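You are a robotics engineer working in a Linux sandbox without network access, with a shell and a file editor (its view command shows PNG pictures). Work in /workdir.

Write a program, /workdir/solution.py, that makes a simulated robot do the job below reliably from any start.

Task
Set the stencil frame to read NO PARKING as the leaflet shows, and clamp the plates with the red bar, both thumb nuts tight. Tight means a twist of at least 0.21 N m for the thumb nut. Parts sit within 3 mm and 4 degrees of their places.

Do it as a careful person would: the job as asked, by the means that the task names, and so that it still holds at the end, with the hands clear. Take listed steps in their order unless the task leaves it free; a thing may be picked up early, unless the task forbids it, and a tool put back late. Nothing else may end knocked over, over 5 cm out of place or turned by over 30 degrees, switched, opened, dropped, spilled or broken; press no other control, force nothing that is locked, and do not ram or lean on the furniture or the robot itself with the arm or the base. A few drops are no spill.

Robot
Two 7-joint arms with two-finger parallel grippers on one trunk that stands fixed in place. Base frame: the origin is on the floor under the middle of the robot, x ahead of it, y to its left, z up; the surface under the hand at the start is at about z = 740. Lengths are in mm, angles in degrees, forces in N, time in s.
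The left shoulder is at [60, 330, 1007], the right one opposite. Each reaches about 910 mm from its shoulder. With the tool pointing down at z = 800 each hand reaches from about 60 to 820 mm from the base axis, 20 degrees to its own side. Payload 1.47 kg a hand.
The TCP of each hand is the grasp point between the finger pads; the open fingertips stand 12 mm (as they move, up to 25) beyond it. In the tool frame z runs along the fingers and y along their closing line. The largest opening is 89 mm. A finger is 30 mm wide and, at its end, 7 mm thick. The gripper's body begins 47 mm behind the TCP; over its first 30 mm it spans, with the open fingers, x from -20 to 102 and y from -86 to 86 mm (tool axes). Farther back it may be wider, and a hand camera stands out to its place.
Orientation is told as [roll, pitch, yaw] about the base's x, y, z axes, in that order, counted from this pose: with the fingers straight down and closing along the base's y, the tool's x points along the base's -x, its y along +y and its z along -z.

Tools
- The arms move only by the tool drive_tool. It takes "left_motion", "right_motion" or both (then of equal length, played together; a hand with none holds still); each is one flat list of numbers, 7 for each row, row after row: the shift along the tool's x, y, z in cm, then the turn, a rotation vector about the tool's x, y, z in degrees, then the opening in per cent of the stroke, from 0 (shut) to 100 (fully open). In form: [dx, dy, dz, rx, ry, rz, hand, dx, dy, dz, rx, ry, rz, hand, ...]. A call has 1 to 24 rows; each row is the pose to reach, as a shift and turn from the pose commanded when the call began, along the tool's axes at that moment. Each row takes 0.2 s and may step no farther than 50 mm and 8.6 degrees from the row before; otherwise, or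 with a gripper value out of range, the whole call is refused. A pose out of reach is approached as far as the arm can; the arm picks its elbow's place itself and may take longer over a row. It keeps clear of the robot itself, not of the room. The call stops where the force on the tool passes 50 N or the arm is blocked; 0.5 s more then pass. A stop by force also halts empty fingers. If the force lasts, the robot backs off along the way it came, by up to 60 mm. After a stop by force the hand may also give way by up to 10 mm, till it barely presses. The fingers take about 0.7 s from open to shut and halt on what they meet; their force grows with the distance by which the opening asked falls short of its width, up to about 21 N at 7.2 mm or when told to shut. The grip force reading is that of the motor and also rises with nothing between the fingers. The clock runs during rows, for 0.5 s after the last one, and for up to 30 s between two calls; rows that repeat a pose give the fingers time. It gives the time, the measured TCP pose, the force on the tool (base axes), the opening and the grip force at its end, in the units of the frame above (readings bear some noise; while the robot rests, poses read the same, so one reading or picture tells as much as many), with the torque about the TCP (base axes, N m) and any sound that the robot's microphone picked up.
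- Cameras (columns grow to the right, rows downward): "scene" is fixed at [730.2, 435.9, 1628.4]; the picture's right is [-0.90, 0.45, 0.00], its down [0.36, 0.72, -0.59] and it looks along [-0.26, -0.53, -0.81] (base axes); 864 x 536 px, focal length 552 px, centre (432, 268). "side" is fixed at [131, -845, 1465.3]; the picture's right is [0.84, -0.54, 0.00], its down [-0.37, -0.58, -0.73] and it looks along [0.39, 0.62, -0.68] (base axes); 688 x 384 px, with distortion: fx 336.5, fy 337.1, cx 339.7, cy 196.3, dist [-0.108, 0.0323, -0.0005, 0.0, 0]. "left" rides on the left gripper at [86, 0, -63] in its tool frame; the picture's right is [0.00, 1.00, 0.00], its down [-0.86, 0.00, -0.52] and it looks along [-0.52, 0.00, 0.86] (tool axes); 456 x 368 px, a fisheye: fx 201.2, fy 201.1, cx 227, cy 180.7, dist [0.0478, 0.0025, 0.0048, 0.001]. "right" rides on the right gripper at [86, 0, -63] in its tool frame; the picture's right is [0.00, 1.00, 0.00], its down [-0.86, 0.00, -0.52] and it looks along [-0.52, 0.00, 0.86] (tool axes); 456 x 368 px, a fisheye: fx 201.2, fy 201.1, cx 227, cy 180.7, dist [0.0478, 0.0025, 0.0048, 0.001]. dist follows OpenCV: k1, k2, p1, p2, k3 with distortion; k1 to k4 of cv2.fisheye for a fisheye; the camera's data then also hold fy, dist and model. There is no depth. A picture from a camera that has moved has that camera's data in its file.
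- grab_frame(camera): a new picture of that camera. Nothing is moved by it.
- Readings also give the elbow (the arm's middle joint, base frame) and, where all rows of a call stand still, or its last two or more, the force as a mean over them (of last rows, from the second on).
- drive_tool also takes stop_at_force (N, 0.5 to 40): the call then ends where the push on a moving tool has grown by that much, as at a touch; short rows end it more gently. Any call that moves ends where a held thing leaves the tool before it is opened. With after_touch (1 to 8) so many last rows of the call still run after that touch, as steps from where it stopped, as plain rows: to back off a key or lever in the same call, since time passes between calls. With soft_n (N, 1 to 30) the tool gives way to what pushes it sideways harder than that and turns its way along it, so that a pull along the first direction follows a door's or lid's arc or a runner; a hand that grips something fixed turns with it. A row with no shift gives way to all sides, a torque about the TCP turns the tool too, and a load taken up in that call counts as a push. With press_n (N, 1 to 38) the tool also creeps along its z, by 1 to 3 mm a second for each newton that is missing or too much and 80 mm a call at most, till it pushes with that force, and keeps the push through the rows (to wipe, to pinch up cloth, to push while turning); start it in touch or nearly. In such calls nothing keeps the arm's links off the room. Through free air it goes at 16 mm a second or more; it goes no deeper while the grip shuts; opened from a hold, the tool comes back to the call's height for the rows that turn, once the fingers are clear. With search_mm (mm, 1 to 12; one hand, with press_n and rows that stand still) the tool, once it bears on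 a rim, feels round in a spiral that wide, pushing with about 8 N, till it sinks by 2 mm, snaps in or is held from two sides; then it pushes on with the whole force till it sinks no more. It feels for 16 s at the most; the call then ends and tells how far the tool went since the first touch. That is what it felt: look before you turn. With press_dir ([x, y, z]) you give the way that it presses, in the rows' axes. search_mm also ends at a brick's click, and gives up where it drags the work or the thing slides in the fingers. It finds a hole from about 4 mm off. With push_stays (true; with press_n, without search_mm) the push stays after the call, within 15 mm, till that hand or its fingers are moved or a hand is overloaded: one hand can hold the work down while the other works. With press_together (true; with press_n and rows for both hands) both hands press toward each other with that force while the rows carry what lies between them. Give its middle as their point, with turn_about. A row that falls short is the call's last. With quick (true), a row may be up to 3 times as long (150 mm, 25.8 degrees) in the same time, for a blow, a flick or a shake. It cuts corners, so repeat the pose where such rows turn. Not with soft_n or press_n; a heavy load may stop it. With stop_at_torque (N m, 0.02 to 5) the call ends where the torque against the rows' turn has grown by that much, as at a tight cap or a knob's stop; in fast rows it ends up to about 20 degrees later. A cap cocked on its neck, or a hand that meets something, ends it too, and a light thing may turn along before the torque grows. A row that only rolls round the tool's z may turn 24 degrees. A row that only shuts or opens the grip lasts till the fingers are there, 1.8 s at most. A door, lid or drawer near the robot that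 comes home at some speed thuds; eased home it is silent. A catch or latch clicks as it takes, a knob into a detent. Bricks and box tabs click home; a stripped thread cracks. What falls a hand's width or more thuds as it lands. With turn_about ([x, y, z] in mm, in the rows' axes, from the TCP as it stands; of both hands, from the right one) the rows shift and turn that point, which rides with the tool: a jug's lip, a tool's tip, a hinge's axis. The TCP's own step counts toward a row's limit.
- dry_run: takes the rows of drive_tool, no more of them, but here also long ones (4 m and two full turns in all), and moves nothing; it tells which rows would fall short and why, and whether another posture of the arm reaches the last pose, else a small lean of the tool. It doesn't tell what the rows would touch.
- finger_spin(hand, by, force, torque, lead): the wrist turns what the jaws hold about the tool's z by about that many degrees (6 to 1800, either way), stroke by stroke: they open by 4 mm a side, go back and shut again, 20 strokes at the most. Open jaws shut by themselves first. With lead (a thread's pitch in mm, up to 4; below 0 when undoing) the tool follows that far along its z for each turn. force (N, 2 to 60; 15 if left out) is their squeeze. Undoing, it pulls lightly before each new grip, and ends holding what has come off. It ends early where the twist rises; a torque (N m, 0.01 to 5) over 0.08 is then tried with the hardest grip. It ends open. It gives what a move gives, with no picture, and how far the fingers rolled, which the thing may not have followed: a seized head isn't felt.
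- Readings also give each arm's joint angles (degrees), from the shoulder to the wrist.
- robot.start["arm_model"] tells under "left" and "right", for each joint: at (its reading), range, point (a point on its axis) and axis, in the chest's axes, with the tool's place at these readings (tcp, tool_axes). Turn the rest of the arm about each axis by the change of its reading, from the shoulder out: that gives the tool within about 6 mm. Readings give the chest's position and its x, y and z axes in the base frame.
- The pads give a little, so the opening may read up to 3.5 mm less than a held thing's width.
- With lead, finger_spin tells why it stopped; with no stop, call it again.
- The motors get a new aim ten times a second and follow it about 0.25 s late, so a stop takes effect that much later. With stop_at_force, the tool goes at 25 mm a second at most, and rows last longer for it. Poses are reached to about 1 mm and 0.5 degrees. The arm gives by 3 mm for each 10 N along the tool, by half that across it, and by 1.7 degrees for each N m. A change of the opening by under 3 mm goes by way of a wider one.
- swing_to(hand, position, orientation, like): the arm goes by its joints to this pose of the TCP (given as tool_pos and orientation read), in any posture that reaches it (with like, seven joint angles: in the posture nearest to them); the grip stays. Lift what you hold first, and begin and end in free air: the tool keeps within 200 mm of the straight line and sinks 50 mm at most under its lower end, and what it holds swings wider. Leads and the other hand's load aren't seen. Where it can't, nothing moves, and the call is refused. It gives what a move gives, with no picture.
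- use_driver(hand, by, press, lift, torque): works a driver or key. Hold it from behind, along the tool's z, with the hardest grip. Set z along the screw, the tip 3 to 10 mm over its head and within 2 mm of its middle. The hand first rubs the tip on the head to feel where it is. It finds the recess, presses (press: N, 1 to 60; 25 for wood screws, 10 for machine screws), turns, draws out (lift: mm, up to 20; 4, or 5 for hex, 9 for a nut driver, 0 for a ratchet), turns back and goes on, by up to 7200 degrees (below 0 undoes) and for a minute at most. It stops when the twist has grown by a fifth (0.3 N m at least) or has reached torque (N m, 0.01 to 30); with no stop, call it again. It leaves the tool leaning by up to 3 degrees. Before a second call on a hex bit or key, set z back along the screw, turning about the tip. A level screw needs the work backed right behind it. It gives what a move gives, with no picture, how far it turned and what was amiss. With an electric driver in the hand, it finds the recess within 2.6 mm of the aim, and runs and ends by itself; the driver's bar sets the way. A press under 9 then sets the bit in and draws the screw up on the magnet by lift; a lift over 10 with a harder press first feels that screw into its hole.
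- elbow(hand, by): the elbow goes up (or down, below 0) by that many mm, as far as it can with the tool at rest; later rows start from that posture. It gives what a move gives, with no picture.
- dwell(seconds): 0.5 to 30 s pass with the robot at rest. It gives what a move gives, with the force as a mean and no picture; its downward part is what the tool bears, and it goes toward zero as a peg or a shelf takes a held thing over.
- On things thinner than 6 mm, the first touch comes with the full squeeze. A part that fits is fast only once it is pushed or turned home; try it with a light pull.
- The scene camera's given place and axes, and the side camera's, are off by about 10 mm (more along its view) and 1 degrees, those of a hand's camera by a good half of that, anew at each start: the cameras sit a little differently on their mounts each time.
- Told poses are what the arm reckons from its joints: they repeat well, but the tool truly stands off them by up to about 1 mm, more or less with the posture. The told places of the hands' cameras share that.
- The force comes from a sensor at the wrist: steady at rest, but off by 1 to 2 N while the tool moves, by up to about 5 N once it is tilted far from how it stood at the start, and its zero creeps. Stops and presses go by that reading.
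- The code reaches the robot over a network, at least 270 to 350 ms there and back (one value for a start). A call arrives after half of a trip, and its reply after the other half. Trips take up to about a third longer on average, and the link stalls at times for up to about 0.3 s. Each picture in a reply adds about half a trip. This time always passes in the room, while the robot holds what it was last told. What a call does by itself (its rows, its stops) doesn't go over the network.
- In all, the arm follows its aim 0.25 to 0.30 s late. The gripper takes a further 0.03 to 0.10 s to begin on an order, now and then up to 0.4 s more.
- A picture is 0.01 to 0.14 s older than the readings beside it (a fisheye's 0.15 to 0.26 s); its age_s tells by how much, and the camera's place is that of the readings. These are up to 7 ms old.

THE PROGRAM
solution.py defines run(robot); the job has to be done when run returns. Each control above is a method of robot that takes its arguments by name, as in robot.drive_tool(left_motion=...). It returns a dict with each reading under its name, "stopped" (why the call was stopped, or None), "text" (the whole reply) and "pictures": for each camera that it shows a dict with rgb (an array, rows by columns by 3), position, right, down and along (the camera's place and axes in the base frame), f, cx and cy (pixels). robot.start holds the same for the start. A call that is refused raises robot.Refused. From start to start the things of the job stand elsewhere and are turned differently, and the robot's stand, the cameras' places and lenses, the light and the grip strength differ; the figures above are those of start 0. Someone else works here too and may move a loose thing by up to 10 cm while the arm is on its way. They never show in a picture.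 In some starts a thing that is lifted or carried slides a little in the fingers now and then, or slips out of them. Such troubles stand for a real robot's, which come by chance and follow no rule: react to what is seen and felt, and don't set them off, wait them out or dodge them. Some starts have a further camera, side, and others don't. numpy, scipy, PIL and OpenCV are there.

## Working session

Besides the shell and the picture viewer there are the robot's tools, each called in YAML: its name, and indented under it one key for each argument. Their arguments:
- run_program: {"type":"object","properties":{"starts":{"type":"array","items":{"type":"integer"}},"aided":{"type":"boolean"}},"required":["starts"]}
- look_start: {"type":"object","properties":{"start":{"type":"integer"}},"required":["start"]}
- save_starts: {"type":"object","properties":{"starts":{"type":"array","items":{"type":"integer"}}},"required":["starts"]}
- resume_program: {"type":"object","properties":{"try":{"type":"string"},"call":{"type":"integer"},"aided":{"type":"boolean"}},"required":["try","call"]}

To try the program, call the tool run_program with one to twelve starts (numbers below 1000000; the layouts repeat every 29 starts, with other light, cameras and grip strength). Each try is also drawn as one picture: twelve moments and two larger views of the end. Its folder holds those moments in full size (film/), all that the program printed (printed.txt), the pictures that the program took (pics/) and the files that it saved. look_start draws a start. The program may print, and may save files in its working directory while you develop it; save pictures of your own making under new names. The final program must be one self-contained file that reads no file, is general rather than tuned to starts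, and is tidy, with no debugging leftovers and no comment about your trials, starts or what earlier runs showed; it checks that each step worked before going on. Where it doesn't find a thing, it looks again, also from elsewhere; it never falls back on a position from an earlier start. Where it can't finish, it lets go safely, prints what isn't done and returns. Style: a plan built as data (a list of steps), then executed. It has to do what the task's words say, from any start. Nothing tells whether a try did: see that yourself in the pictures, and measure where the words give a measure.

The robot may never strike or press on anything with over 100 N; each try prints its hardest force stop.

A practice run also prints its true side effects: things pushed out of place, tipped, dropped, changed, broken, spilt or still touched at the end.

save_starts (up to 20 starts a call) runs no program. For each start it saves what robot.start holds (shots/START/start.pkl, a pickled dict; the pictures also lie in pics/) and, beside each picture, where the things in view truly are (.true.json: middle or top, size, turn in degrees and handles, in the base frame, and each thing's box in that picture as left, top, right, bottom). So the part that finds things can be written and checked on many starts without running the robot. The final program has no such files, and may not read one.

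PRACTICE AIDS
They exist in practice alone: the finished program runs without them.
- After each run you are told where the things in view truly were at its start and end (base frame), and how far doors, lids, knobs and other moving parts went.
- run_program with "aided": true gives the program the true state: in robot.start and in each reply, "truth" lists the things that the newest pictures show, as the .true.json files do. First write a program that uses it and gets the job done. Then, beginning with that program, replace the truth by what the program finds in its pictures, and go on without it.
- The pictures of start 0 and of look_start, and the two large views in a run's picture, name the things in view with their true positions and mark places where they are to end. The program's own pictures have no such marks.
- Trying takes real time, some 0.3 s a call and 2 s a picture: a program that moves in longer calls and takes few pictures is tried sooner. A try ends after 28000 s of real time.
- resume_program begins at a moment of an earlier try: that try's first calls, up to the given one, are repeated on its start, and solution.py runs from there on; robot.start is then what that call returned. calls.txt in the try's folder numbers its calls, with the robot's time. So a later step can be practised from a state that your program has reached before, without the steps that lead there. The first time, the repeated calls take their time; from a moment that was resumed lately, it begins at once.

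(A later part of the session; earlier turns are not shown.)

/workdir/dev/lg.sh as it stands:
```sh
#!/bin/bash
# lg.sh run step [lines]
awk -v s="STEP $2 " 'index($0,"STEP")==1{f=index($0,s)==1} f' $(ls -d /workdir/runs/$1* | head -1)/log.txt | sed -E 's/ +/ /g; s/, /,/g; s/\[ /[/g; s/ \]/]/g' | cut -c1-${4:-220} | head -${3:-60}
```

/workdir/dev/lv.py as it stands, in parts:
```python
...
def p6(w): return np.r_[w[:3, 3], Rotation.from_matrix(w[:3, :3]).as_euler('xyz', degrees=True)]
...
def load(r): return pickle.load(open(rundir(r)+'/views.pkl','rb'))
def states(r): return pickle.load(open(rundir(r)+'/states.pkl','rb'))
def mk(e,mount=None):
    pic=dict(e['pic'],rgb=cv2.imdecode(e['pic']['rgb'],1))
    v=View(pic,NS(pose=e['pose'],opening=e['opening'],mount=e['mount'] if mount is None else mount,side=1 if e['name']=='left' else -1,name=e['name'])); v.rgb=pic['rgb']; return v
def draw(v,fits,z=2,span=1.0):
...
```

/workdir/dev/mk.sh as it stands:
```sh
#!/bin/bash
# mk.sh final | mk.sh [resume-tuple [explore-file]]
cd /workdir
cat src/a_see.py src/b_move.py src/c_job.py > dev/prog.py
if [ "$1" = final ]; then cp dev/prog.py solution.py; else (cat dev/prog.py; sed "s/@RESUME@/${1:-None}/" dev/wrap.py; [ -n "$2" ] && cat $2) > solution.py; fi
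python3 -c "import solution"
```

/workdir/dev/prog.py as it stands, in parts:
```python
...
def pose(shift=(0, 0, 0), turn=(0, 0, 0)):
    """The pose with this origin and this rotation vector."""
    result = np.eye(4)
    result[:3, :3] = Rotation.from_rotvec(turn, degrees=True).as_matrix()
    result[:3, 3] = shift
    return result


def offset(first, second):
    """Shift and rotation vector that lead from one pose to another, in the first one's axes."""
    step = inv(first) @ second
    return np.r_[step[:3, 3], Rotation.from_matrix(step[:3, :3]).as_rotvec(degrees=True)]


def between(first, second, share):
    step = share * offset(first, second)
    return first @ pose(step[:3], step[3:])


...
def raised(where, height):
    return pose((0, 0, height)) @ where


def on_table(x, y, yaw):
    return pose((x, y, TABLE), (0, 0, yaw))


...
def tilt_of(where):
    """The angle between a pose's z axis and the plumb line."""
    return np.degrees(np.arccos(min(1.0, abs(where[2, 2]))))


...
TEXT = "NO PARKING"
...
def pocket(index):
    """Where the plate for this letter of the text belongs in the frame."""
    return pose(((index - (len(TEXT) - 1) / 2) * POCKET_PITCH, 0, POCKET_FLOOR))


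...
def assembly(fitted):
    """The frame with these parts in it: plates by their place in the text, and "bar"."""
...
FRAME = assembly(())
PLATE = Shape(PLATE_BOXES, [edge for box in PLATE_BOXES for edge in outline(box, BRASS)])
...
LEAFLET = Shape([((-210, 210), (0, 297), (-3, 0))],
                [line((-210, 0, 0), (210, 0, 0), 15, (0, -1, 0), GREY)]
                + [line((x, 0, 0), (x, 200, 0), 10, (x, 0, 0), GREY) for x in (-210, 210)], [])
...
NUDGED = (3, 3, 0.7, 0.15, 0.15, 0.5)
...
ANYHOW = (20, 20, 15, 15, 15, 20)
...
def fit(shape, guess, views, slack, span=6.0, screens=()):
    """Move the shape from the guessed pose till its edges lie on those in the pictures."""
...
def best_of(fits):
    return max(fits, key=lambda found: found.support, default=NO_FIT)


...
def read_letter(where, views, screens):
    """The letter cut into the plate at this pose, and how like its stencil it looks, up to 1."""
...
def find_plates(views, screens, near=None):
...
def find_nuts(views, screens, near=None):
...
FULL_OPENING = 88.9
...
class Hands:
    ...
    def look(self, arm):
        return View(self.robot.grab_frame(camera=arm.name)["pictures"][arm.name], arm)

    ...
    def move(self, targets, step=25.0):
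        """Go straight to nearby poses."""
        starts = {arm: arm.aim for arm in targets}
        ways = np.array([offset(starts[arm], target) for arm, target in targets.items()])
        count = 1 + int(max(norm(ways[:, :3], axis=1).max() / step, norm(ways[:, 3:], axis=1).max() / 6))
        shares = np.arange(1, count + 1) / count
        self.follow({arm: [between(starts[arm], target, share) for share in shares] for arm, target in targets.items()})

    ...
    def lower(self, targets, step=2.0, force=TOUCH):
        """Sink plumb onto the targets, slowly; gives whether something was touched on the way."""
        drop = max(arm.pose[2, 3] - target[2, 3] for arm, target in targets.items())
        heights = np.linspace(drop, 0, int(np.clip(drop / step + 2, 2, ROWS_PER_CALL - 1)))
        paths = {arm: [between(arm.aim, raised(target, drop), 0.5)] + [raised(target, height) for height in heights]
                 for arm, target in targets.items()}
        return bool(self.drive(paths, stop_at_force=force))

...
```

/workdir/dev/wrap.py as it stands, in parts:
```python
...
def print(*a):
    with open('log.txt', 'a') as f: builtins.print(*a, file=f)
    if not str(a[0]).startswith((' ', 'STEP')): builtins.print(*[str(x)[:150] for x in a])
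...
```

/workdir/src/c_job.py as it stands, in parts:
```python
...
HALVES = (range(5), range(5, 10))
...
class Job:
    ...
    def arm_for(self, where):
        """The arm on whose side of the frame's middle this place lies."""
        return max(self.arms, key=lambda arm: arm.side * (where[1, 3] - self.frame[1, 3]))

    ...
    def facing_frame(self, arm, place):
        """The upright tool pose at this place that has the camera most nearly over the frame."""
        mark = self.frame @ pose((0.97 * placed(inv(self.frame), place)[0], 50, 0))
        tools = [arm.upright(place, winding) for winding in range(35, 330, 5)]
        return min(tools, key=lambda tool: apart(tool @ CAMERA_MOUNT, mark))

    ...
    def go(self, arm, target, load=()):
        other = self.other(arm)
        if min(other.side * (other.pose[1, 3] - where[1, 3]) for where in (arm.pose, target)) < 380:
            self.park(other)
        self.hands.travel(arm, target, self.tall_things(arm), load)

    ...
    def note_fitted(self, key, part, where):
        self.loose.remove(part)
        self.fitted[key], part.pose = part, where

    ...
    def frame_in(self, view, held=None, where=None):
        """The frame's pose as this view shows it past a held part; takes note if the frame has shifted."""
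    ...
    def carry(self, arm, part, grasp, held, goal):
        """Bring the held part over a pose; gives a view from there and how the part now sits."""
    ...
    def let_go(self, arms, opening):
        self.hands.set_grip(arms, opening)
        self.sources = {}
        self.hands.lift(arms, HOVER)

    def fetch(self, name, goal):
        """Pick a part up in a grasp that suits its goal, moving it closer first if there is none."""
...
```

View /workdir/v/a.png

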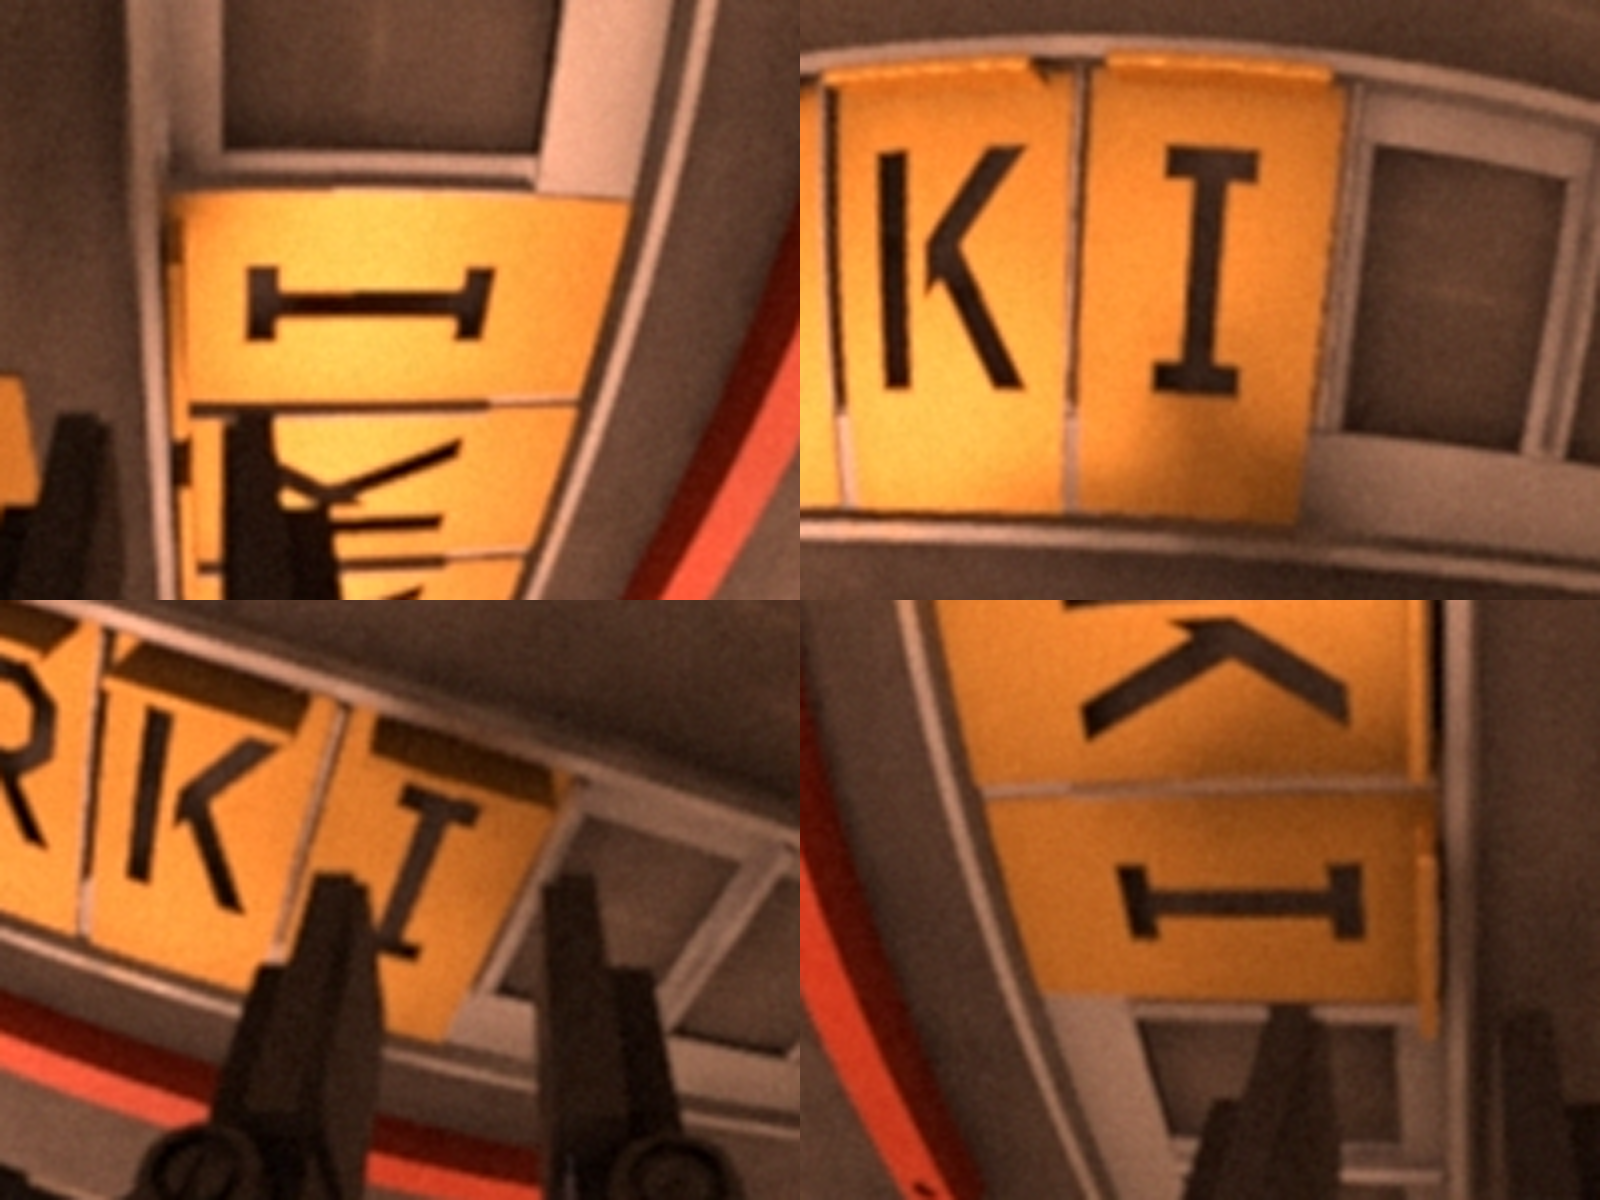

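```bash
cd /workdir/dev; ./lg.sh 028 13 900 250 | grep -v "miss " | cut -c1-250| head -44;  ./lg.sh 028 12 900 150 | grep -v "miss \|fit" | head -8; ./lg.sh 028 14 900 150 | grep -v "miss " | head -12
```

```text
STEP 13 lay the bar over the studs after call 263 t=577.8 real=664
 c264 t582.4 drive pick_bar>travel>follow r [418.6,-258.1,816.4] [0.1,-0.2,89.7] F[-0.9,0.7,0.7] T[-0.11,-0.13,0.01] o33.6/0.0 q[-4 -4 15 149 2 34 100] 
 c265 view 34 right pick_bar
 c266 t587.5 drive pick_bar>travel>follow l [420.4,111.5,816.6] [-0.1,0.2,-90.0] F[0.1,0.1,-0.1] T[-0.01,0.03,0.0] o33.9/0.0 q[28 6 3 138 -1 36 122] 
 c267 view 35 left pick_bar
 fit BAR 0.77 d[-1.19 0.43 0.18 0.01 0.17 -0.08] at[420.2 -71.86 739.81 0.01 0.17 -90.26]
 fit BAR 0.83 d[0.03 3.12 -2.51 9.85 0.36 -0.05] at[422.89 -73.1 737.12 9.82 0.41 -90.2]
 fit BAR 0.85 d[-0.33 3.13 -2.45 10.84 -0.15 -0.06] at[422.89 -72.73 737.18 10.8 -0.09 -90.25]
 fit BAR 0.85 d[-0.34 3.13 -2.48 10.86 -0.15 -0.06] at[422.9 -72.72 737.15 10.83 -0.1 -90.25]
 fit BAR 0.84 d[1.25 2.52 -1.61 9.96 -0.08 0.02] at[422.72 -73.12 738.19 9.97 0.09 -90.25]
 fit BAR 0.84 d[0.88 2.69 -2.61 10.78 -0.26 0.03] at[422.89 -72.74 737.2 10.79 -0.09 -90.25]
 fit BAR 0.84 d[0.84 2.71 -2.74 10.85 -0.26 0.03] at[422.91 -72.71 737.07 10.86 -0.1 -90.25]
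 c268 t591.5 drive pick_bar>take>lower l [421.5,112.8,772.5] [-0.1,0.1,-90.1] F[0.4,0.3,-0.3] T[-0.04,0.07,0.01] o33.9/0.0 q[28 12 3 139 -1 29 122] r [419.2,-256.7,771.5] [0.2,-0.2,89.9] F[-0.6,0.5,0.8] T[-0.08,-0.1,-0.01] o33.6/0.1 q[-4 5 15 150 -2 
 c269 t593.2 drive pick_bar>take>set_grip l [421.3,112.9,772.7] [-0.1,0.1,-90.4] F[-0.3,0.4,-0.3] T[0.31,-0.07,-0.05] o17.9/27.9 q[28 12 3 139 -1 29 122] r [419.2,-256.8,771.4] [0.1,-0.2,89.7] F[-0.2,0.7,1.3] T[-0.12,-0.08,-0.07] o17.9/28.2 q[-4 4 15
 c270 t594.6 drive lift>move>follow l [420.7,113.3,817.5] [-0.1,0.1,-90.1] F[0.0,-0.1,-0.4] T[0.02,0.0,0.0] o3.1/3.2 q[28 5 3 138 0 37 121] r [419.0,-256.8,816.3] [0.2,-0.2,89.9] F[-0.7,0.4,0.7] T[-0.06,-0.11,0.0] o10.9/2.6 q[-3 -4 15 149 2 34 100] 
 c271 t595.7 drive lay_bar>follow l [421.2,113.5,817.0] [-0.1,0.1,-90.1] F[-0.1,0.1,0.5] T[-0.01,-0.04,0.0] o0.0/22.6 q[28 5 3 138 0 36 121] r [419.4,-257.0,816.1] [0.1,-0.1,89.9] F[-0.7,0.4,1.2] T[-0.07,-0.12,0.0] o0.0/22.6 q[-3 -4 15 149 2 34 100] 
lay the bar over the studs: the move was stopped: stopped in row 1 (left hand): the held thing left the tool; the commanded pose is now the measured one
 c272 t596.9 drive lift>move>follow l [420.2,112.5,830.1] [0.0,0.1,-90.1] F[0.0,0.2,-0.6] T[-0.03,0.0,0.0] o0.0/22.5 q[28 4 3 138 0 39 121] 
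 c273 t597.9 drive lift>move>follow r [419.5,-257.1,830.6] [0.1,-0.2,89.8] F[-1.0,0.6,0.9] T[-0.1,-0.15,-0.01] o0.0/22.7 q[-3 -6 15 149 3 37 99] 
 c274 t599.3 drive pick_bar>travel>follow r [418.9,-257.3,815.8] [0.2,-0.2,89.9] F[-0.8,0.6,0.9] T[-0.1,-0.11,0.01] o33.9/0.0 q[-3 -4 15 149 2 34 100] 
 c275 view 36 right pick_bar
 c276 t601.1 drive pick_bar>travel>follow l [420.3,113.5,817.8] [-0.1,0.1,-90.1] F[0.3,0.5,0.3] T[-0.07,0.04,0.0] o33.9/0.0 q[28 5 3 138 0 37 121] 
 c277 view 37 left pick_bar
 fit BAR 0.77 d[0.38 -2.26 0.21 0. 0.12 -0.31] at[417.94 -72.23 740.02 0. 0.12 -90.57]
 fit BAR 0.86 d[1.72 0.06 -2.84 10.13 -0.05 -0.34] at[420.26 -73.58 736.96 10.14 0.14 -90.6]
 fit BAR 0.86 d[1.73 0.07 -2.85 10.16 -0.05 -0.35] at[420.26 -73.58 736.95 10.17 0.14 -90.6]
 fit BAR 0.86 d[1.71 0.09 -2.92 10.25 -0.07 -0.34] at[420.28 -73.57 736.88 10.25 0.13 -90.6]
 fit BAR 0.79 d[0.19 -0.76 -2.77 -4.8 -0.44 -0.09] at[417.17 -72.41 737.25 -4.79 -0.32 -90.64]
 fit BAR 0.86 d[1.32 2.35 -3.11 10.21 0.02 -0.04] at[420.27 -73.58 736.91 10.22 0.14 -90.6]
 fit BAR 0.86 d[1.3 2.36 -3.15 10.26 -0. -0.03] at[420.29 -73.55 736.86 10.26 0.12 -90.6]
 c278 t605.2 drive pick_bar>take>lower l [419.9,112.3,772.3] [-0.1,0.1,-90.6] F[0.3,0.4,0.2] T[-0.06,0.04,0.01] o33.9/0.1 q[28 12 3 139 -1 29 122] r [416.1,-257.1,771.5] [0.2,-0.2,89.4] F[-0.7,0.9,1.2] T[-0.14,-0.12,0.0] o33.9/0.1 q[-3 4 15 151 -2 25
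 c279 t606.7 drive pick_bar>take>set_grip l [419.8,112.4,772.4] [-0.1,0.1,-90.7] F[-0.2,0.5,0.4] T[-0.41,0.06,-0.1] o17.9/27.8 q[28 12 3 139 -1 29 121] r [416.0,-257.0,771.7] [0.1,-0.2,89.4] F[-0.8,0.7,1.2] T[-0.13,-0.2,0.0] o17.9/28.8 q[-3 4 15 151 
 c280 t609.0 drive lift>move>follow l [419.7,112.1,817.1] [-0.1,0.2,-90.7] F[-0.1,-1.6,-0.9] T[-0.05,0.05,-0.02] o17.9/28.3 q[28 5 3 138 -1 37 121] r [416.2,-257.5,816.4] [0.1,-0.2,89.4] F[-0.5,1.9,-0.6] T[-0.17,-0.14,-0.04] o17.9/27.8 q[-3 -4 15 150
 c281 t610.7 drive lay_bar>follow l [434.5,57.7,820.2] [0.0,0.1,-88.3] F[0.5,-2.9,-2.1] T[0.21,0.02,0.07] o17.9/28.2 q[32 12 5 129 -2 39 129] r [446.4,-311.4,819.9] [0.2,-0.2,91.8] F[-1.2,4.0,0.5] T[-0.09,-0.11,0.05] o17.9/28.0 q[-7 -1 10 145 0 36 90
 c282 view 38 left lay_bar
 fit BAR 1.00 d[1.73 -0.03 0.16 0.17 -0.05 -0.11] at[440.44 -128.71 787.88 0.29 0.05 -88.3]
 fit FRAME 1.00 d[0.24 0.49 0.65 -0.03 0.17 -0.1] at[515.48 -124.04 740.65 -0.03 0.17 -88.15]
 fit FRAME 1.00 d[0.23 0.53 0.61 -0.03 0.18 -0.09] at[515.52 -124.04 740.61 -0.03 0.18 -88.14]
 c283 view 39 right lay_bar
 fit BAR 0.86 d[-0.63 -1.43 0.57 0.14 -0.19 0.18] at[439.13 -125.96 788.9 0.06 -0.06 -88.]
 fit FRAME 0.89 d[-2.11 -0.49 0.72 0. -0.06 0.15] at[514.43 -121.73 740.72 0. -0.06 -87.91]
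 fit FRAME 0.89 d[-2.11 -0.48 0.73 0. -0.06 0.15] at[514.43 -121.73 740.73 0. -0.06 -87.91]
 c284 t613.4 drive lay_bar>move>follow l [475.1,60.8,821.6] [0.0,0.1,-88.2] F[0.2,-2.6,-1.5] T[0.17,0.0,0.06] o17.9/27.8 q[30 16 4 122 -2 42 126] r [487.4,-308.5,819.5] [0.2,-0.3,91.8] F[-1.2,3.0,-0.1] T[-0.21,-0.15,-0.09] o17.9/28.1 q[-7 6 10 137 -1
 c285 t614.6 drive lay_bar>move>follow l [475.0,61.0,815.4] [0.0,0.1,-88.2] F[-0.1,-1.1,-0.9] T[-0.02,0.0,-0.07] o17.9/28.0 q[30 17 3 122 -2 41 126] r [487.3,-308.5,813.1] [0.2,-0.3,91.8] F[-0.9,1.8,-0.1] T[-0.13,-0.14,0.05] o17.9/27.5 q[-7 7 10 137 
STEP 12 check the text after call 242 t=537.4 real=567
 c243 t541.0 drive go>travel>follow r [558.8,-147.8,832.7] [-0.1,0.1,-158.1] F[-0.6,0.9,0.9] T[-0.15,-0.08,0.0] o22.1/0.0 q[21 21 -1 113 1 46 -2] 
 c244 view 28 right pick
 c245 t544.7 drive go>travel>follow r [559.0,-147.4,821.9] [-0.2,-0.2,-87.8] F[-0.5,0.7,1.0] T[-0.13,-0.07,0.0] o22.1/0.0 q[11 23 10 113 -6 45 -68] 
 c246 view 29 right pick
 c247 t548.8 drive pick>take>lower r [559.0,-148.5,777.9] [-0.2,-0.2,-87.9] F[-0.3,0.8,0.6] T[-0.14,-0.05,0.01] o22.1/0.1 q[11 28 9 114 -7 39 -67] 
 c248 t550.5 drive pick>take>set_grip r [559.5,-148.6,778.3] [-0.1,-0.2,-88.0] F[0.8,0.4,1.4] T[-0.08,-0.16,-0.03] o2.8/24.8 q[11 28 9 114 -7 39 -67] 
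 c249 t552.0 drive lift>move>follow r [559.1,-148.7,822.7] [-0.2,-0.2,-87.9] F[-0.6,0.7,-0.2] T[-0.13,-0.12,0.01] o2.8/25.3 q[10 23 10 113 -6 45 -68] 
STEP 14 set the first nut on its stud after call 290 t=623.3 real=784
 c291 t636.9 drive park>travel>follow r [390.5,-562.4,909.8] [-0.2,0.0,-155.1] F[-0.7,0.7,0.5] T[-0.11,-0.12,0.0] o32.5/0.1 q[-24 -8 -11 136 -2 53 -58
 c292 t641.6 drive go>travel>follow l [508.7,-348.3,889.7] [52.9,17.5,168.7] F[-0.4,0.0,0.7] T[0.13,-0.03,0.12] o41.7/0.0 q[18 73 60 70 -32 17 33] 
 c293 view 42 left pick
 c294 t644.3 elbow pick>go>travel l [508.3,-347.8,889.3] [53.0,17.5,168.7] F[0.2,-0.1,0.0] T[0.06,0.01,0.06] o41.7/0.1 q[37 56 26 69 44 20 -13] 
 TEXT left hand out of reach,approached as far as the arm can: row 1
 c295 t647.4 drive go>travel>follow l [507.8,-348.7,878.8] [53.0,17.5,-121.3] F[0.0,0.3,0.2] T[-0.02,0.0,0.0] o41.7/0.0 q[98 84 -74 64 46 28 107] 
 c296 view 43 left pick
 fit NUT 0.21 d[-8.68 -0.16 -0.01 -0. -0. 0.] at[526.97 -352.26 817.01 -0. -0. -2.8]
 fit NUT 0.00 d[0. 0. 0. 0. -0. 0.] at[535.65 -352.52 817.02 4.46 -64. -2.8]
 fit NUT 0.18 d[28.66 7.24 0.26 4.52 -6.78 -0.2] at[547.81 -345.91 843.13 11.75 -70.68 -5.79]
 fit NUT 0.27 d[1.98 3.71 -11.48 -3.14 -1.49 0.01] at[546.76 -348.47 813.9 1.46 -65.48 -2.96]
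```

```bash
cd /workdir/dev; cat > t42.py <<'E'
from lv import *
L=load('028'); S=states('028'); F=S[9]['frame']
e=L[16]; v=mk(e)
for f in e['fits']:
    if f[0]=='PLATE': print(round(f[3],2),offset(f[1],f[2]),read_letter(f[2],[v],f[6]))
scr=[(S[9]['leaflet'],LEAFLET.boxes),(F,FRAME.screens)]+[(F@pocket(k),PLATE.boxes) for k in range(7)]
v1=mk(L[1]); N=find_nuts([v1],scr,on_table(385,-484,0)); print([(p6(n.pose)) for n in N]); P=find_plates([v1],scr,on_table(385,-484,0)); print([(p.name,p6(p.pose)) for p in P])
cv2.imwrite('/workdir/v/a.png',np.hstack([draw(v,[(PLATE,f[2],f[6]) for f in e['fits'][2::3]]),draw(v1,[(n.shape,n.pose,scr) for n in N+P])]))
E
python3 t42.py
```

```text
0.96 [ 0.53  0.32  0.68  1.07 -0.3  -0.8 ] ('R', np.float64(0.9103856453387295))
0.92 [ 0.53  0.32  0.66  1.04 -0.32 -0.8 ] ('R', np.float64(0.9096505252560454))
0.91 [ 3.48 -1.64  7.53  0.01 -5.21  1.57] ('R', np.float64(0.807502185844807))
0.88 [-0.34 -0.45 -1.13 -1.66 -0.84  0.49] ('K', np.float64(0.9441106249526997))
0.96 [ 1.08 -1.97  4.07 -3.27 -4.56  0.81] ('K', np.float64(0.8866394657938113))
0.96 [ 1.09 -1.97  4.06 -3.24 -4.55  0.8 ] ('K', np.float64(0.8865881802751002))
0.86 [ 0.21  0.32 -0.02  0.78 -0.48 -0.71] ('I', np.float64(0.9753778298269469))
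0.9 [ 0.4   0.28  4.37  6.09 -0.3  -0.46] ('I', np.float64(0.9602525697120606))
0.92 [ 0.4   0.28  4.64  6.3  -0.03 -0.39] ('I', np.float64(0.9593433213956117))
[]
[('I', array([ 470.37, -367.53,  746.74,    4.72,    7.76, -149.78]))]
```

View /workdir/v/a.png

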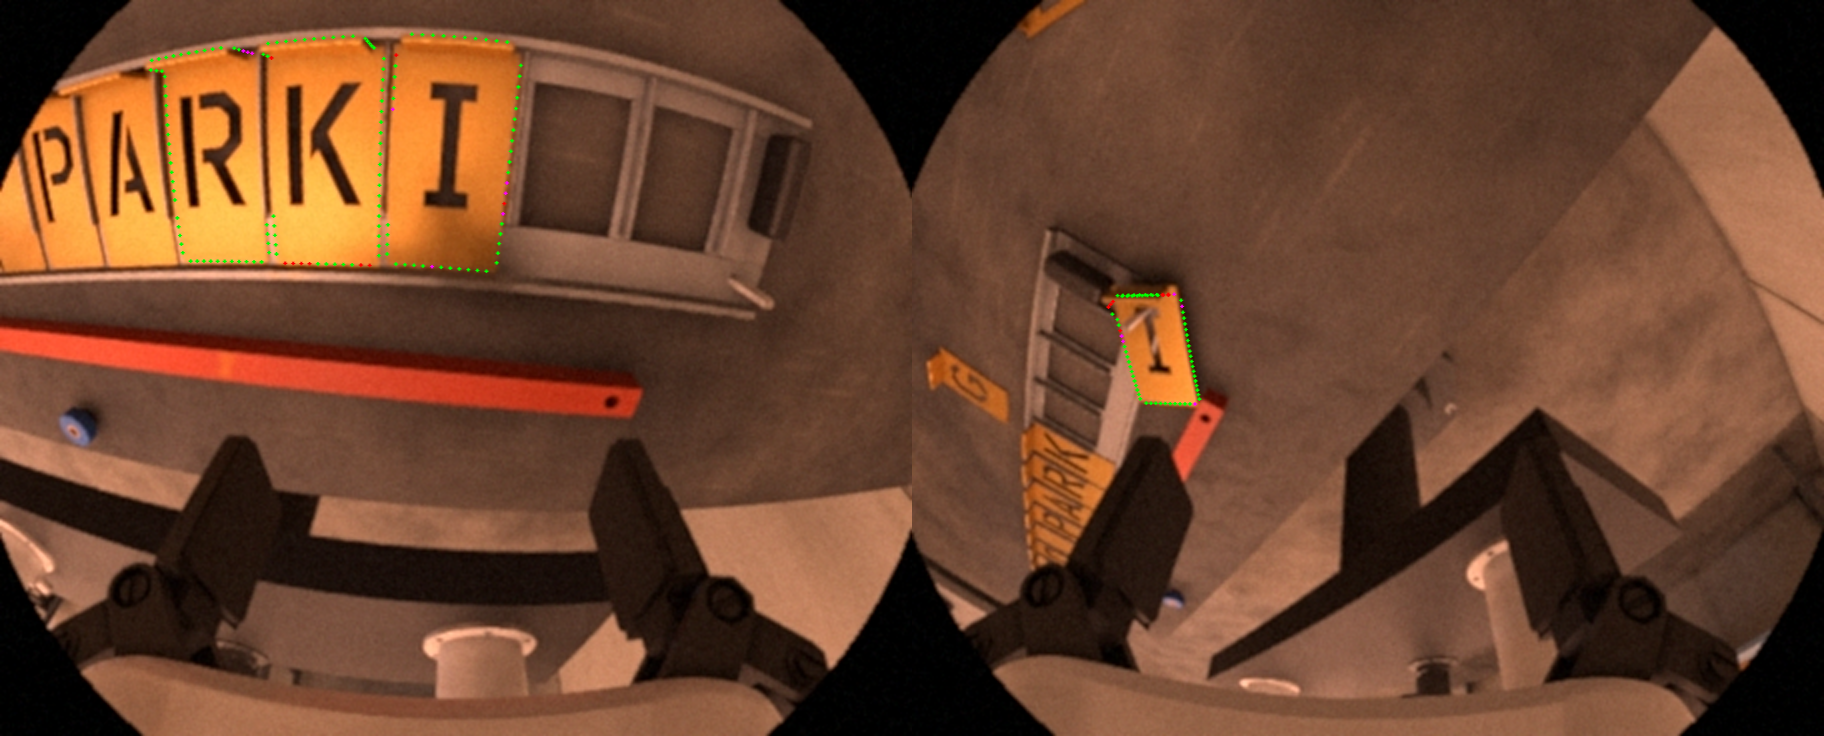

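```bash
cd /workdir/dev; grep -n "view .* inspect\|look_round" ../runs/028*/log.txt | cut -c1-60; python3 - <<'E'
from lv import *
S=states('028')
for k in (9,10,11,12): print(k,[(n,p6(p).round(0).tolist()) for n,s,p in S[k]['loose']], list(S[k]['fitted']))
for d in sorted(glob.glob('/workdir/runs/02[07]*')+glob.glob('/workdir/runs/016*')):
    S=states(d.split('/')[-1])
    if 2 in S:
        odd=[(n,p6(p).round(0).tolist()) for n,s,p in S[2]['loose'] if abs(p[2,3]-740)>2 or tilt_of(p)>2]
        if odd or len(S[2]['loose'])!=13: print(d[14:],len(S[2]['loose']),odd)
E
./lg.sh 028 10 900 175 | tail -22;  ./lg.sh 028 11 900 175 | tail -22
```

```text
21:  c141 view 1 right look_round
218:  c197 view 16 right inspect
327:  c227 view 24 right inspect
445:  c260 view 32 left inspect
467:  c263 view 33 right inspect
585:  c297 t650.6 elbow look_round>go>travel l [507.8, -348.
589:  c299 view 44 left look_round
9 [('N', [632.0, -561.0, 740.0, 0.0, 0.0, -41.0]), ('I', [385.0, -486.0, 740.0, 0.0, -0.0, 118.0]), ('G', [642.0, -201.0, 740.0, -0.0, 0.0, -88.0]), ('nut', [540.0, -604.0, 740.0, -0.0, -0.0, 0.0]), ('nut', [349.0, 2.0, 740.0, -0.0, 0.0, -0.0]), ('nut', [536.0, -353.0, 817.0, 4.0, -64.0, -3.0]), ('bar', [420.0, -73.0, 740.0, 0.0, -0.0, 90.0])] [0, 1, 2, 3, 4, 5, 6]
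10 [('N', [632.0, -561.0, 740.0, 0.0, 0.0, -41.0]), ('G', [642.0, -201.0, 740.0, -0.0, 0.0, -88.0]), ('nut', [540.0, -604.0, 740.0, -0.0, -0.0, 0.0]), ('nut', [349.0, 2.0, 740.0, -0.0, 0.0, -0.0]), ('nut', [536.0, -353.0, 817.0, 4.0, -64.0, -3.0]), ('bar', [420.0, -73.0, 740.0, 0.0, -0.0, 90.0])] [0, 1, 2, 3, 4, 5, 6, 7]
11 [('G', [642.0, -201.0, 740.0, -0.0, 0.0, -88.0]), ('nut', [540.0, -604.0, 740.0, -0.0, -0.0, 0.0]), ('nut', [349.0, 2.0, 740.0, -0.0, 0.0, -0.0]), ('nut', [536.0, -353.0, 817.0, 4.0, -64.0, -3.0]), ('bar', [420.0, -73.0, 740.0, 0.0, -0.0, 90.0]), ('R', [516.0, -149.0, 744.0, 0.0, 0.0, -88.0])] [0, 1, 2, 3, 4, 6, 7, 8]
12 [('nut', [540.0, -604.0, 740.0, -0.0, -0.0, 0.0]), ('nut', [349.0, 2.0, 740.0, -0.0, 0.0, -0.0]), ('nut', [536.0, -353.0, 817.0, 4.0, -64.0, -3.0]), ('bar', [420.0, -73.0, 740.0, 0.0, -0.0, 90.0]), ('R', [516.0, -149.0, 744.0, 0.0, 0.0, -88.0])] [0, 1, 2, 3, 4, 6, 7, 8, 9]
016_start18 13 [('I', [445.0, -537.0, 737.0, -0.0, -1.0, 28.0]), ('K', [592.0, -30.0, 737.0, -1.0, 1.0, -73.0])]
016_start290 13 [('R', [588.0, 57.0, 742.0, 2.0, -2.0, 22.0]), ('N', [650.0, -468.0, 744.0, 2.0, -3.0, 1.0])]
020_start583 13 [('N', [725.0, 157.0, 742.0, 2.0, -2.0, -13.0])]
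020_start584 8 []
020_start587 13 [('P', [372.0, 303.0, 741.0, 5.0, -2.0, -60.0])]
020_start597 13 [(' ', [738.0, 38.0, 741.0, 1.0, -2.0, 0.0])]
027_start32 14 [('P', [366.0, 414.0, 739.0, 2.0, -2.0, -139.0]), ('nut', [470.0, -254.0, 815.0, -3.0, -59.0, 2.0]), ('bar', [351.0, 4.0, 739.0, 6.0, -0.0, 92.0])]
027_start584 14 [('nut', [536.0, -353.0, 817.0, 4.0, -64.0, -3.0])]
027_start7023 13 [('N', [815.0, -427.0, 741.0, -0.0, 3.0, 164.0])]
 miss r [-0.44 0.59 -0.23 0.16 0.04 0.07]
 c225 view 23 right set_plate
 fit PLATE 0.98 d[0.23 1.3 3.07 1.34 -0.54 -0.1] at[522.43 -300.94 747.78 1.34 -0.58 -88.06]
 fit PLATE 0.98 d[-0.04 1.26 2.77 1.12 0.12 -0.] at[522.38 -300.68 747.49 1.12 0.08 -87.96]
 fit PLATE 0.98 d[3.81 1.22 12.47 3.03 0.69 -0.67] at[522.48 -304.52 757.19 3.03 0.66 -88.61]
 c226 t510.2 drive go>travel>follow r [449.5,-253.7,854.0] [0.1,-0.1,-173.8] F[-1.0,0.5,1.0] T[-0.08,-0.15,0.01] o88.8/0.1 q[18 -4 -7 141 -1 42 5] 
 miss r [0.15 -0.07 -0.5 0.1 -0.1 0.09]
 c227 view 24 right inspect
 fit FRAME 0.93 d[-0.62 -0.48 0.9 0.02 0.16 0.3] at[514.48 -123.22 740.9 0.02 0.16 -87.76]
 fit FRAME 0.93 d[-0.62 -0.49 0.91 0.02 0.16 0.3] at[514.48 -123.22 740.91 0.02 0.16 -87.76]
 fit PLATE 0.89 d[-0.77 0.84 1.02 3.82 -0.45 -0.17] at[516.28 -147.91 746.35 3.84 -0.28 -87.94]
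 fit PLATE 0.90 d[2.97 -1.42 6.73 -0.13 -4.94 1.58] at[514.17 -151.75 752.05 -0.17 -4.77 -86.17]
 fit PLATE 0.83 d[1.98 -1.41 8.04 1.71 0.18 -0.08] at[514.14 -150.76 753.37 1.73 0.34 -87.84]
 fit PLATE 0.85 d[-0.91 -0.23 -1.97 -1.17 1.28 0.5] at[517.21 -198.77 743.21 -1.14 1.45 -87.27]
 fit PLATE 0.85 d[0.64 -1.77 3.46 -3.37 -4.56 1.06] at[515.73 -200.39 748.64 -3.39 -4.37 -86.57]
 fit PLATE 0.85 d[0.66 -1.81 3.49 -3.12 -4.65 1.02] at[515.69 -200.42 748.67 -3.14 -4.46 -86.61]
 fit PLATE 1.00 d[0.39 0.02 -0.82 -0.43 0.73 -0.32] at[519.5 -251.02 744.22 -0.41 0.89 -88.08]
 fit PLATE 1.00 d[0.38 0.02 -0.87 -0.42 0.92 -0.33] at[519.51 -251.01 744.17 -0.41 1.08 -88.08]
 fit PLATE 1.00 d[0.39 0.02 -0.84 -0.45 0.85 -0.32] at[519.51 -251.02 744.2 -0.43 1.01 -88.08]
 fit PLATE 0.92 d[-0.88 0.49 0.01 1.17 0.91 0.61] at[521.92 -300.7 744.91 1.2 1.06 -87.14]
 fit PLATE 0.90 d[-0.91 0.48 0.12 1.29 1.01 0.65] at[521.91 -300.66 745.02 1.32 1.16 -87.1]
 fit PLATE 0.92 d[-0.89 0.49 0.07 1.23 1.03 0.62] at[521.92 -300.68 744.97 1.26 1.18 -87.13]
 fit PLATE 1.00 d[0.57 0.34 -0.43 -0.07 -0.44 -0.] at[524.11 -398.46 789.29 -0.23 -0.56 -88.07]
 fit PLATE 1.00 d[0.58 0.34 -0.44 -0.07 -0.47 -0.] at[524.11 -398.47 789.28 -0.23 -0.59 -88.07]
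 fit FRAME 0.97 d[-0.38 0.08 0.3 -0.01 -0.03 0.16] at[515.05 -123.45 740.3 -0.01 -0.03 -87.9]
 fit FRAME 0.97 d[-0.37 0.08 0.3 -0.01 -0.03 0.16] at[515.05 -123.45 740.3 -0.01 -0.03 -87.9]
 c235 t526.4 drive set_plate>move>follow r [566.0,-350.8,815.5] [0.2,0.5,-88.1] F[-0.8,0.6,-0.1] T[-0.1,-0.15,0.0] o2.8/24.7 q[-4 19 2 120 0 41 -94] 
 miss r [-0.62 0.28 -1.06 0.26 -0.02 -0.19]
 c236 t528.0 drive touch_down>move>follow r [566.8,-350.7,789.5] [0.2,0.5,-88.1] F[-0.7,0.7,0.3] T[-0.11,-0.13,0.01] o2.8/25.5 q[-5 22 2 120 0 38 -94] 
 miss r [0.18 0.38 -0.06 0.26 -0.02 -0.19]
 c237 t530.4 drive feel_for_pocket>touch_down>lower r [566.6,-350.9,784.1] [0.2,0.6,-88.1] F[-0.6,0.7,1.6] T[-0.08,-0.09,-0.01] o2.8/25.1 q[-5 23 2 120 0 37 -94] STOP stopped 
 miss r [-0.02 0.18 8.54 0.26 0.08 -0.19]
 c238 t531.5 drive touch_down>move>follow r [566.4,-352.0,788.7] [0.2,0.5,-88.1] F[-0.8,0.7,0.2] T[-0.12,-0.13,0.0] o2.8/24.8 q[-5 22 2 120 0 38 -94] 
 miss r [-0.27 0.38 -0.86 0.26 -0.02 -0.19]
 c239 t534.4 drive feel_for_pocket>touch_down>lower r [566.8,-352.1,778.4] [0.2,0.5,-88.1] F[-0.6,0.3,0.8] T[-0.08,-0.1,0.0] o2.8/25.3 q[-5 24 2 120 -1 36 -94] STOP stopped in
 miss r [0.13 0.28 2.84 0.26 -0.02 -0.19]
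 c240 t535.9 drive set_plate>let_go>set_grip r [566.8,-352.1,778.4] [0.2,0.5,-88.1] F[-0.9,0.3,0.7] T[-0.06,-0.14,0.0] o14.0/0.1 q[-5 24 2 120 -1 36 -94] 
 miss r [0.11 0.24 0.02 0.22 -0.01 -0.16]
 c241 t537.4 drive lift>move>follow r [567.2,-352.2,823.1] [0.2,0.5,-88.1] F[-0.8,0.9,1.3] T[-0.15,-0.13,0.0] o14.0/0.1 q[-5 18 2 119 0 42 -94] 
 miss r [0.5 0.1 -0.28 0.19 -0.01 -0.14]
 c242 view 27 right set_plate
 fit PLATE 0.91 d[1.35 -0.95 -2.83 -2.26 0.18 -0.94] at[522.56 -354.17 742.09 -2.27 0.13 -88.85]
 fit PLATE 0.91 d[1.35 -0.94 -2.8 -2.24 0.09 -0.93] at[522.57 -354.17 742.13 -2.25 0.04 -88.83]
 fit PLATE 0.93 d[0.77 -0.7 0.17 1.31 0.26 -0.66] at[522.79 -353.58 745.09 1.3 0.24 -88.55]
```

```bash
cd /workdir; cat > dev/x3.py <<'E'
def explore(job):
    H=job.hands
    def shots():
        for half in HALVES:
            for k,y in ((1,-70),(2,-70),(3,-70),(3,-115),(2,-115),(1,-115)):
                middle = job.frame @ pocket(half[k]) @ pose((0, y, 110))
                arm = job.arm_for(job.frame @ pocket(half[2])); arm.grip = FULL_OPENING
                job.go(arm, job.facing_frame(arm, middle[:3, 3])); H.look(arm)
    shots()
    for index,shift in ((8,(-2.5,0,0)),(6,(0,-4,0)),(3,(0,3.5,0)),(1,(2.5,0,0))):
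        plate=job.fitted.pop(index); job.loose.append(plate)
        arm, plate, grasp, held, goal = job.fetch(TEXT[index], job.frame @ pocket(index))
        view, held = job.carry(arm, plate, grasp, held, goal)
        goal = job.frame_in(view, plate, view.tool @ held) @ pocket(index) @ pose(shift)
        H.move({arm: raised(goal, 14) @ inv(held)}); H.lower({arm: raised(goal, 3) @ inv(held)}); job.let_go([arm], 14)
        H.look(arm)
        job.note_fitted(index, plate, job.frame @ pocket(index))
    shots()
E
sed -n 266,273p runs/028_start584/calls.txt; dev/mk.sh "('028_start584',13)" dev/x3.py
```

```text
266 570.5 s drive_tool
267 570.8 s grab_frame
268 575.0 s drive_tool
269 577.8 s drive_tool
270 578.1 s grab_frame
271 582.4 s drive_tool
272 582.7 s grab_frame
273 587.5 s drive_tool
```

resume_program:
  try: "028_start584"
  call: 269

```text
start 584: the program ran to its end; ended at 750 s after 108 calls; force stops 0; side effects: none; picture: runs/029_start584/film.png
truly, at the start (base frame, mm): stencil frame middle [516.0, -124.0, 758.0], turned -88.0 degrees; letter n plate middle [520.0, 331.0, 750.0], turned -108.0 degrees; letter o plate middle [661.0, -313.0, 750.0], turned -93.0 degrees; blank plate middle [654.0, -28.0, 750.0], turned -59.0 degrees; letter p plate middle [663.0, 228.0, 750.0], turned -114.0 degrees; letter a plate middle [686.0, -439.0, 750.0], turned -92.0 degrees; letter r plate middle [692.0, 85.0, 750.0], turned -54.0 degrees; letter k plate middle [655.0, -123.0, 750.0], turned -81.0 degrees; letter i plate middle [385.0, -485.0, 750.0], turned 119.0 degrees; letter n plate middle [631.0, -562.0, 750.0], turned -42.0 degrees; letter g plate middle [643.0, -202.0, 750.0], turned -89.0 degrees; clamp bar middle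 [421.0, -73.0, 748.0], turned -90.0 degrees; thumb nut middle [350.0, 3.0, 749.0], turned -17.0 degrees; thumb nut middle [539.0, -605.0, 749.0], turned 150.0 degrees
truly, at the end (base frame, mm): stencil frame middle [515.0, -123.0, 758.0], turned -88.0 degrees; letter n plate middle [509.0, 106.0, 755.0], turned -88.0 degrees; letter o plate middle [510.0, 53.0, 758.0], turned -88.0 degrees; blank plate middle [512.0, 5.0, 755.0], turned -88.0 degrees; letter p plate middle [517.0, -47.0, 758.0], turned -88.0 degrees; letter a plate middle [514.0, -98.0, 755.0], turned -88.0 degrees; letter r plate middle [517.0, -148.0, 755.0], turned -88.0 degrees; letter k plate middle [514.0, -199.0, 758.0], turned -88.0 degrees; letter i plate middle [520.0, -251.0, 755.0], turned -88.0 degrees; letter n plate middle [521.0, -300.0, 758.0], turned -89.0 degrees; letter g plate middle [523.0, -352.0, 755.0], turned -88.0 degrees; clamp bar middle [420.0, -73.0, 748.0], turned -90.0 degrees; thumb nut middle [350.0, 3.0, 749.0], turned -17.0 degrees; thumb nut middle [539.0, -605.0, 749.0], turned 150.0 degrees
```

```bash
cd /workdir/dev; cat > t43.py <<'E'
from lv import *
L=load('029'); S=states('028')[13]; F=S['frame']
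idx=[i for i,e in enumerate(L) if e['who']=='shots']
def test(combo,align,slack=ANYHOW,show=False):
    rows=[]
    for rep in (0,1):
        for h,half in enumerate(HALVES):
            V=[mk(L[idx[rep*12+h*6+c]]) for c in combo]
            G=[best_of(fit(assembly(range(10)),F,[v],NUDGED,s) for s in (4,10)).pose for v in V]
            if align==1:
                for v,g in zip(V,G): v.tool=F@inv(g)@v.tool
                g=F
            elif align==2: g=fit(assembly(range(10)),F,V,NUDGED,4).pose
            else: g=between(G[0],G[-1],.5)
            for k in half:
                scr=[(g,FRAME.screens)]+[(g@pocket(j),PLATE.boxes) for j in range(10) if j!=k]
                f=best_of(fit(PLATE,g@pocket(k),V,slack,s,scr) for s in (2.5,5,9))
                rows.append(np.r_[rep*(k in(1,3,6,8)),k,f.support,offset(g@pocket(k),f.pose)])
    A=np.array(rows); ok=A[A[:,0]==0]
    print(combo,align,'seated: minsup %.2f'%ok[:,2].min(),'max',np.abs(ok[:,3:]).max(0),'zmean %.1f'%ok[:,5].mean())
    for r in A[A[:,0]==1]: print('      ',r[1:].round(1))
for combo in ((1,),(0,2),(0,3),(2,5),(5,3),(1,4),(0,2,4)):
    for al in ((0,) if len(combo)==1 else (1,2)): test(combo,al)
E
python3 t43.py
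```

```text
(1,) 0 seated: minsup 0.67 max [1.22 1.69 3.56 3.88 5.01 1.  ] zmean 0.3
       [ 1.   0.8  4.  -0.2  4.4  0.9 -9.2 -0.3]
       [ 3.   1.   0.3  5.   3.3  5.1 -0.3  0.4]
       [ 6.   0.8  2.  -3.   5.7 -4.  -1.7  0.6]
       [ 8.   1.  -4.5 -1.1  6.6 -0.2  2.8 -0.6]
(0, 2) 1 seated: minsup 0.85 max [1.14 0.79 2.19 3.48 2.77 0.84] zmean 0.4
       [ 1.   1.   3.6 -0.2  4.1  0.9 -9.3 -0.4]
       [ 3.   1.  -0.4  4.8  4.   5.7 -0.3  0.3]
       [ 6.   0.8 -0.1 -2.8  5.  -4.6  4.2  1.1]
       [ 8.   0.9 -2.6  0.1  2.9  1.3  8.2  0.1]
(0, 2) 2 seated: minsup 0.80 max [0.94 1.64 3.37 5.02 2.37 0.88] zmean 0.8
       [ 1.   1.   3.4 -0.1  3.7  0.4 -8.9 -0.2]
       [ 3.   1.  -0.2  4.8  3.5  5.1 -0.2  0.3]
       [ 6.   0.8 -0.2 -2.8  5.1 -4.8  5.2  1. ]
       [ 8.   0.9 -2.7  0.   3.1  0.9  8.1 -0. ]
(0, 3) 1 seated: minsup 0.83 max [1.29 0.9  2.3  4.02 3.4  1.01] zmean 0.4
       [ 1.   1.   3.5  0.1  3.2  0.6 -9.  -0.5]
       [ 3.   1.  -0.4  4.8  4.1  6.  -0.5  0.4]
       [ 6.   0.8 -0.1 -2.8  5.1 -5.1  3.8  1. ]
       [ 8.   0.9 -2.7  0.2  3.   2.   8.4  0.5]
(0, 3) 2 seated: minsup 0.77 max [1.23 0.92 5.77 6.68 3.65 1.5 ] zmean 0.7
       [ 1.   1.   3.5 -0.   3.3  0.5 -8.7 -0.3]
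       [ 3.   1.  -0.3  4.8  3.5  5.7 -0.3  0.5]
       [ 6.   0.9 -0.5 -4.5  2.  -2.2 -1.9 -0.1]
       [ 8.   0.9 -2.7  0.1  3.2  1.7  8.5  0.3]
(2, 5) 1 seated: minsup 0.83 max [1.07 1.01 1.94 4.32 2.73 1.07] zmean 0.2
       [ 1.   1.   3.7 -0.2  4.4  1.1 -9.3 -0.5]
       [ 3.   1.  -0.4  4.8  4.4  6.  -0.3  0.2]
       [ 6.   0.9 -0.5 -4.3  3.2 -1.1  1.   0.2]
       [ 8.   0.9 -2.5  0.1  3.5  1.2  8.3  0.4]
(2, 5) 2 seated: minsup 0.78 max [1.17 2.04 3.65 4.21 6.11 1.03] zmean 0.8
       [ 1.   1.   3.5 -0.4  3.4  0.4 -9.1 -0.1]
       [ 3.   1.  -0.2  4.6  4.   5.9 -0.3  0.3]
       [ 6.   0.9 -0.5 -3.8  4.8 -2.   7.3  0.1]
       [ 8.   0.8 -2.3 -0.4  2.9 -0.7  8.2 -0.8]
(5, 3) 1 seated: minsup 0.82 max [0.92 2.54 3.14 5.56 3.78 1.47] zmean 1.0
       [ 1.   1.   3.7  0.6  3.5 -0.3 -9.2  0.1]
       [ 3.   1.  -0.4  4.9  4.3  4.8  0.9  0.3]
       [ 6.   1.  -0.5 -4.   3.2 -3.   1.6  0. ]
       [ 8.   1.  -2.8 -2.2  3.8 -0.5  8.7 -0.6]
(5, 3) 2 seated: minsup 0.82 max [1.   2.6  3.04 5.22 3.12 1.28] zmean 1.0
       [ 1.   1.   3.6  0.5  3.3 -0.2 -9.1  0.1]
       [ 3.   1.  -0.3  4.8  4.   5.1  0.7  0.4]
       [ 6.   1.  -0.8 -4.3  3.2 -2.3  2.1  0.2]
       [ 8.   1.  -2.6 -2.4  3.  -0.2  8.2 -0.4]
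(1, 4) 1 seated: minsup 0.66 max [1.31 2.02 5.61 6.8  6.33 1.04] zmean 0.6
       [ 1.   0.8  3.9 -0.2  4.2  0.7 -9.2 -0.3]
       [3.  1.  0.1 4.9 3.4 5.2 0.5 0.2]
       [ 6.   0.7  2.1 -4.1  8.8 -9.3  3.2  0.1]
       [ 8.   0.8 -4.1 -1.   6.4 -0.2  3.4 -0.5]
(1, 4) 2 seated: minsup 0.63 max [1.44 1.72 4.46 4.56 6.24 0.82] zmean -0.3
       [ 1.   0.8  3.9 -0.5  3.4  0.7 -9.2 -0.4]
       [ 3.   1.   0.4  4.6  1.9  4.6 -0.6  0.2]
       [ 6.   0.8  2.9 -3.3  9.8 -0.4 -6.  -1.2]
       [ 8.   0.9 -5.1 -1.3 10.   3.5  7.9  1.1]
(0, 2, 4) 1 seated: minsup 0.79 max [1.24 0.88 2.14 3.65 2.92 0.73] zmean 0.3
       [ 1.   0.9  3.6 -0.1  4.1  0.9 -9.6 -0.4]
       [ 3.   1.  -0.4  4.8  3.8  5.6  0.1  0.4]
       [ 6.   0.8  0.1 -2.9  6.  -3.7  4.9  1. ]
       [ 8.   0.8 -2.4  0.3  2.7  1.5  8.   0.4]
(0, 2, 4) 2 seated: minsup 0.82 max [1.11 2.07 4.17 5.19 5.54 1.46] zmean 0.6
       [ 1.   0.9  3.5 -0.2  3.3  0.5 -9.  -0.2]
       [ 3.   1.  -0.1  4.8  3.1  5.  -0.1  0.4]
       [ 6.   0.8  0.1 -3.   5.9 -4.   5.5  1. ]
       [ 8.   0.8 -2.7  0.1  3.   1.   8.4 -0.2]
```

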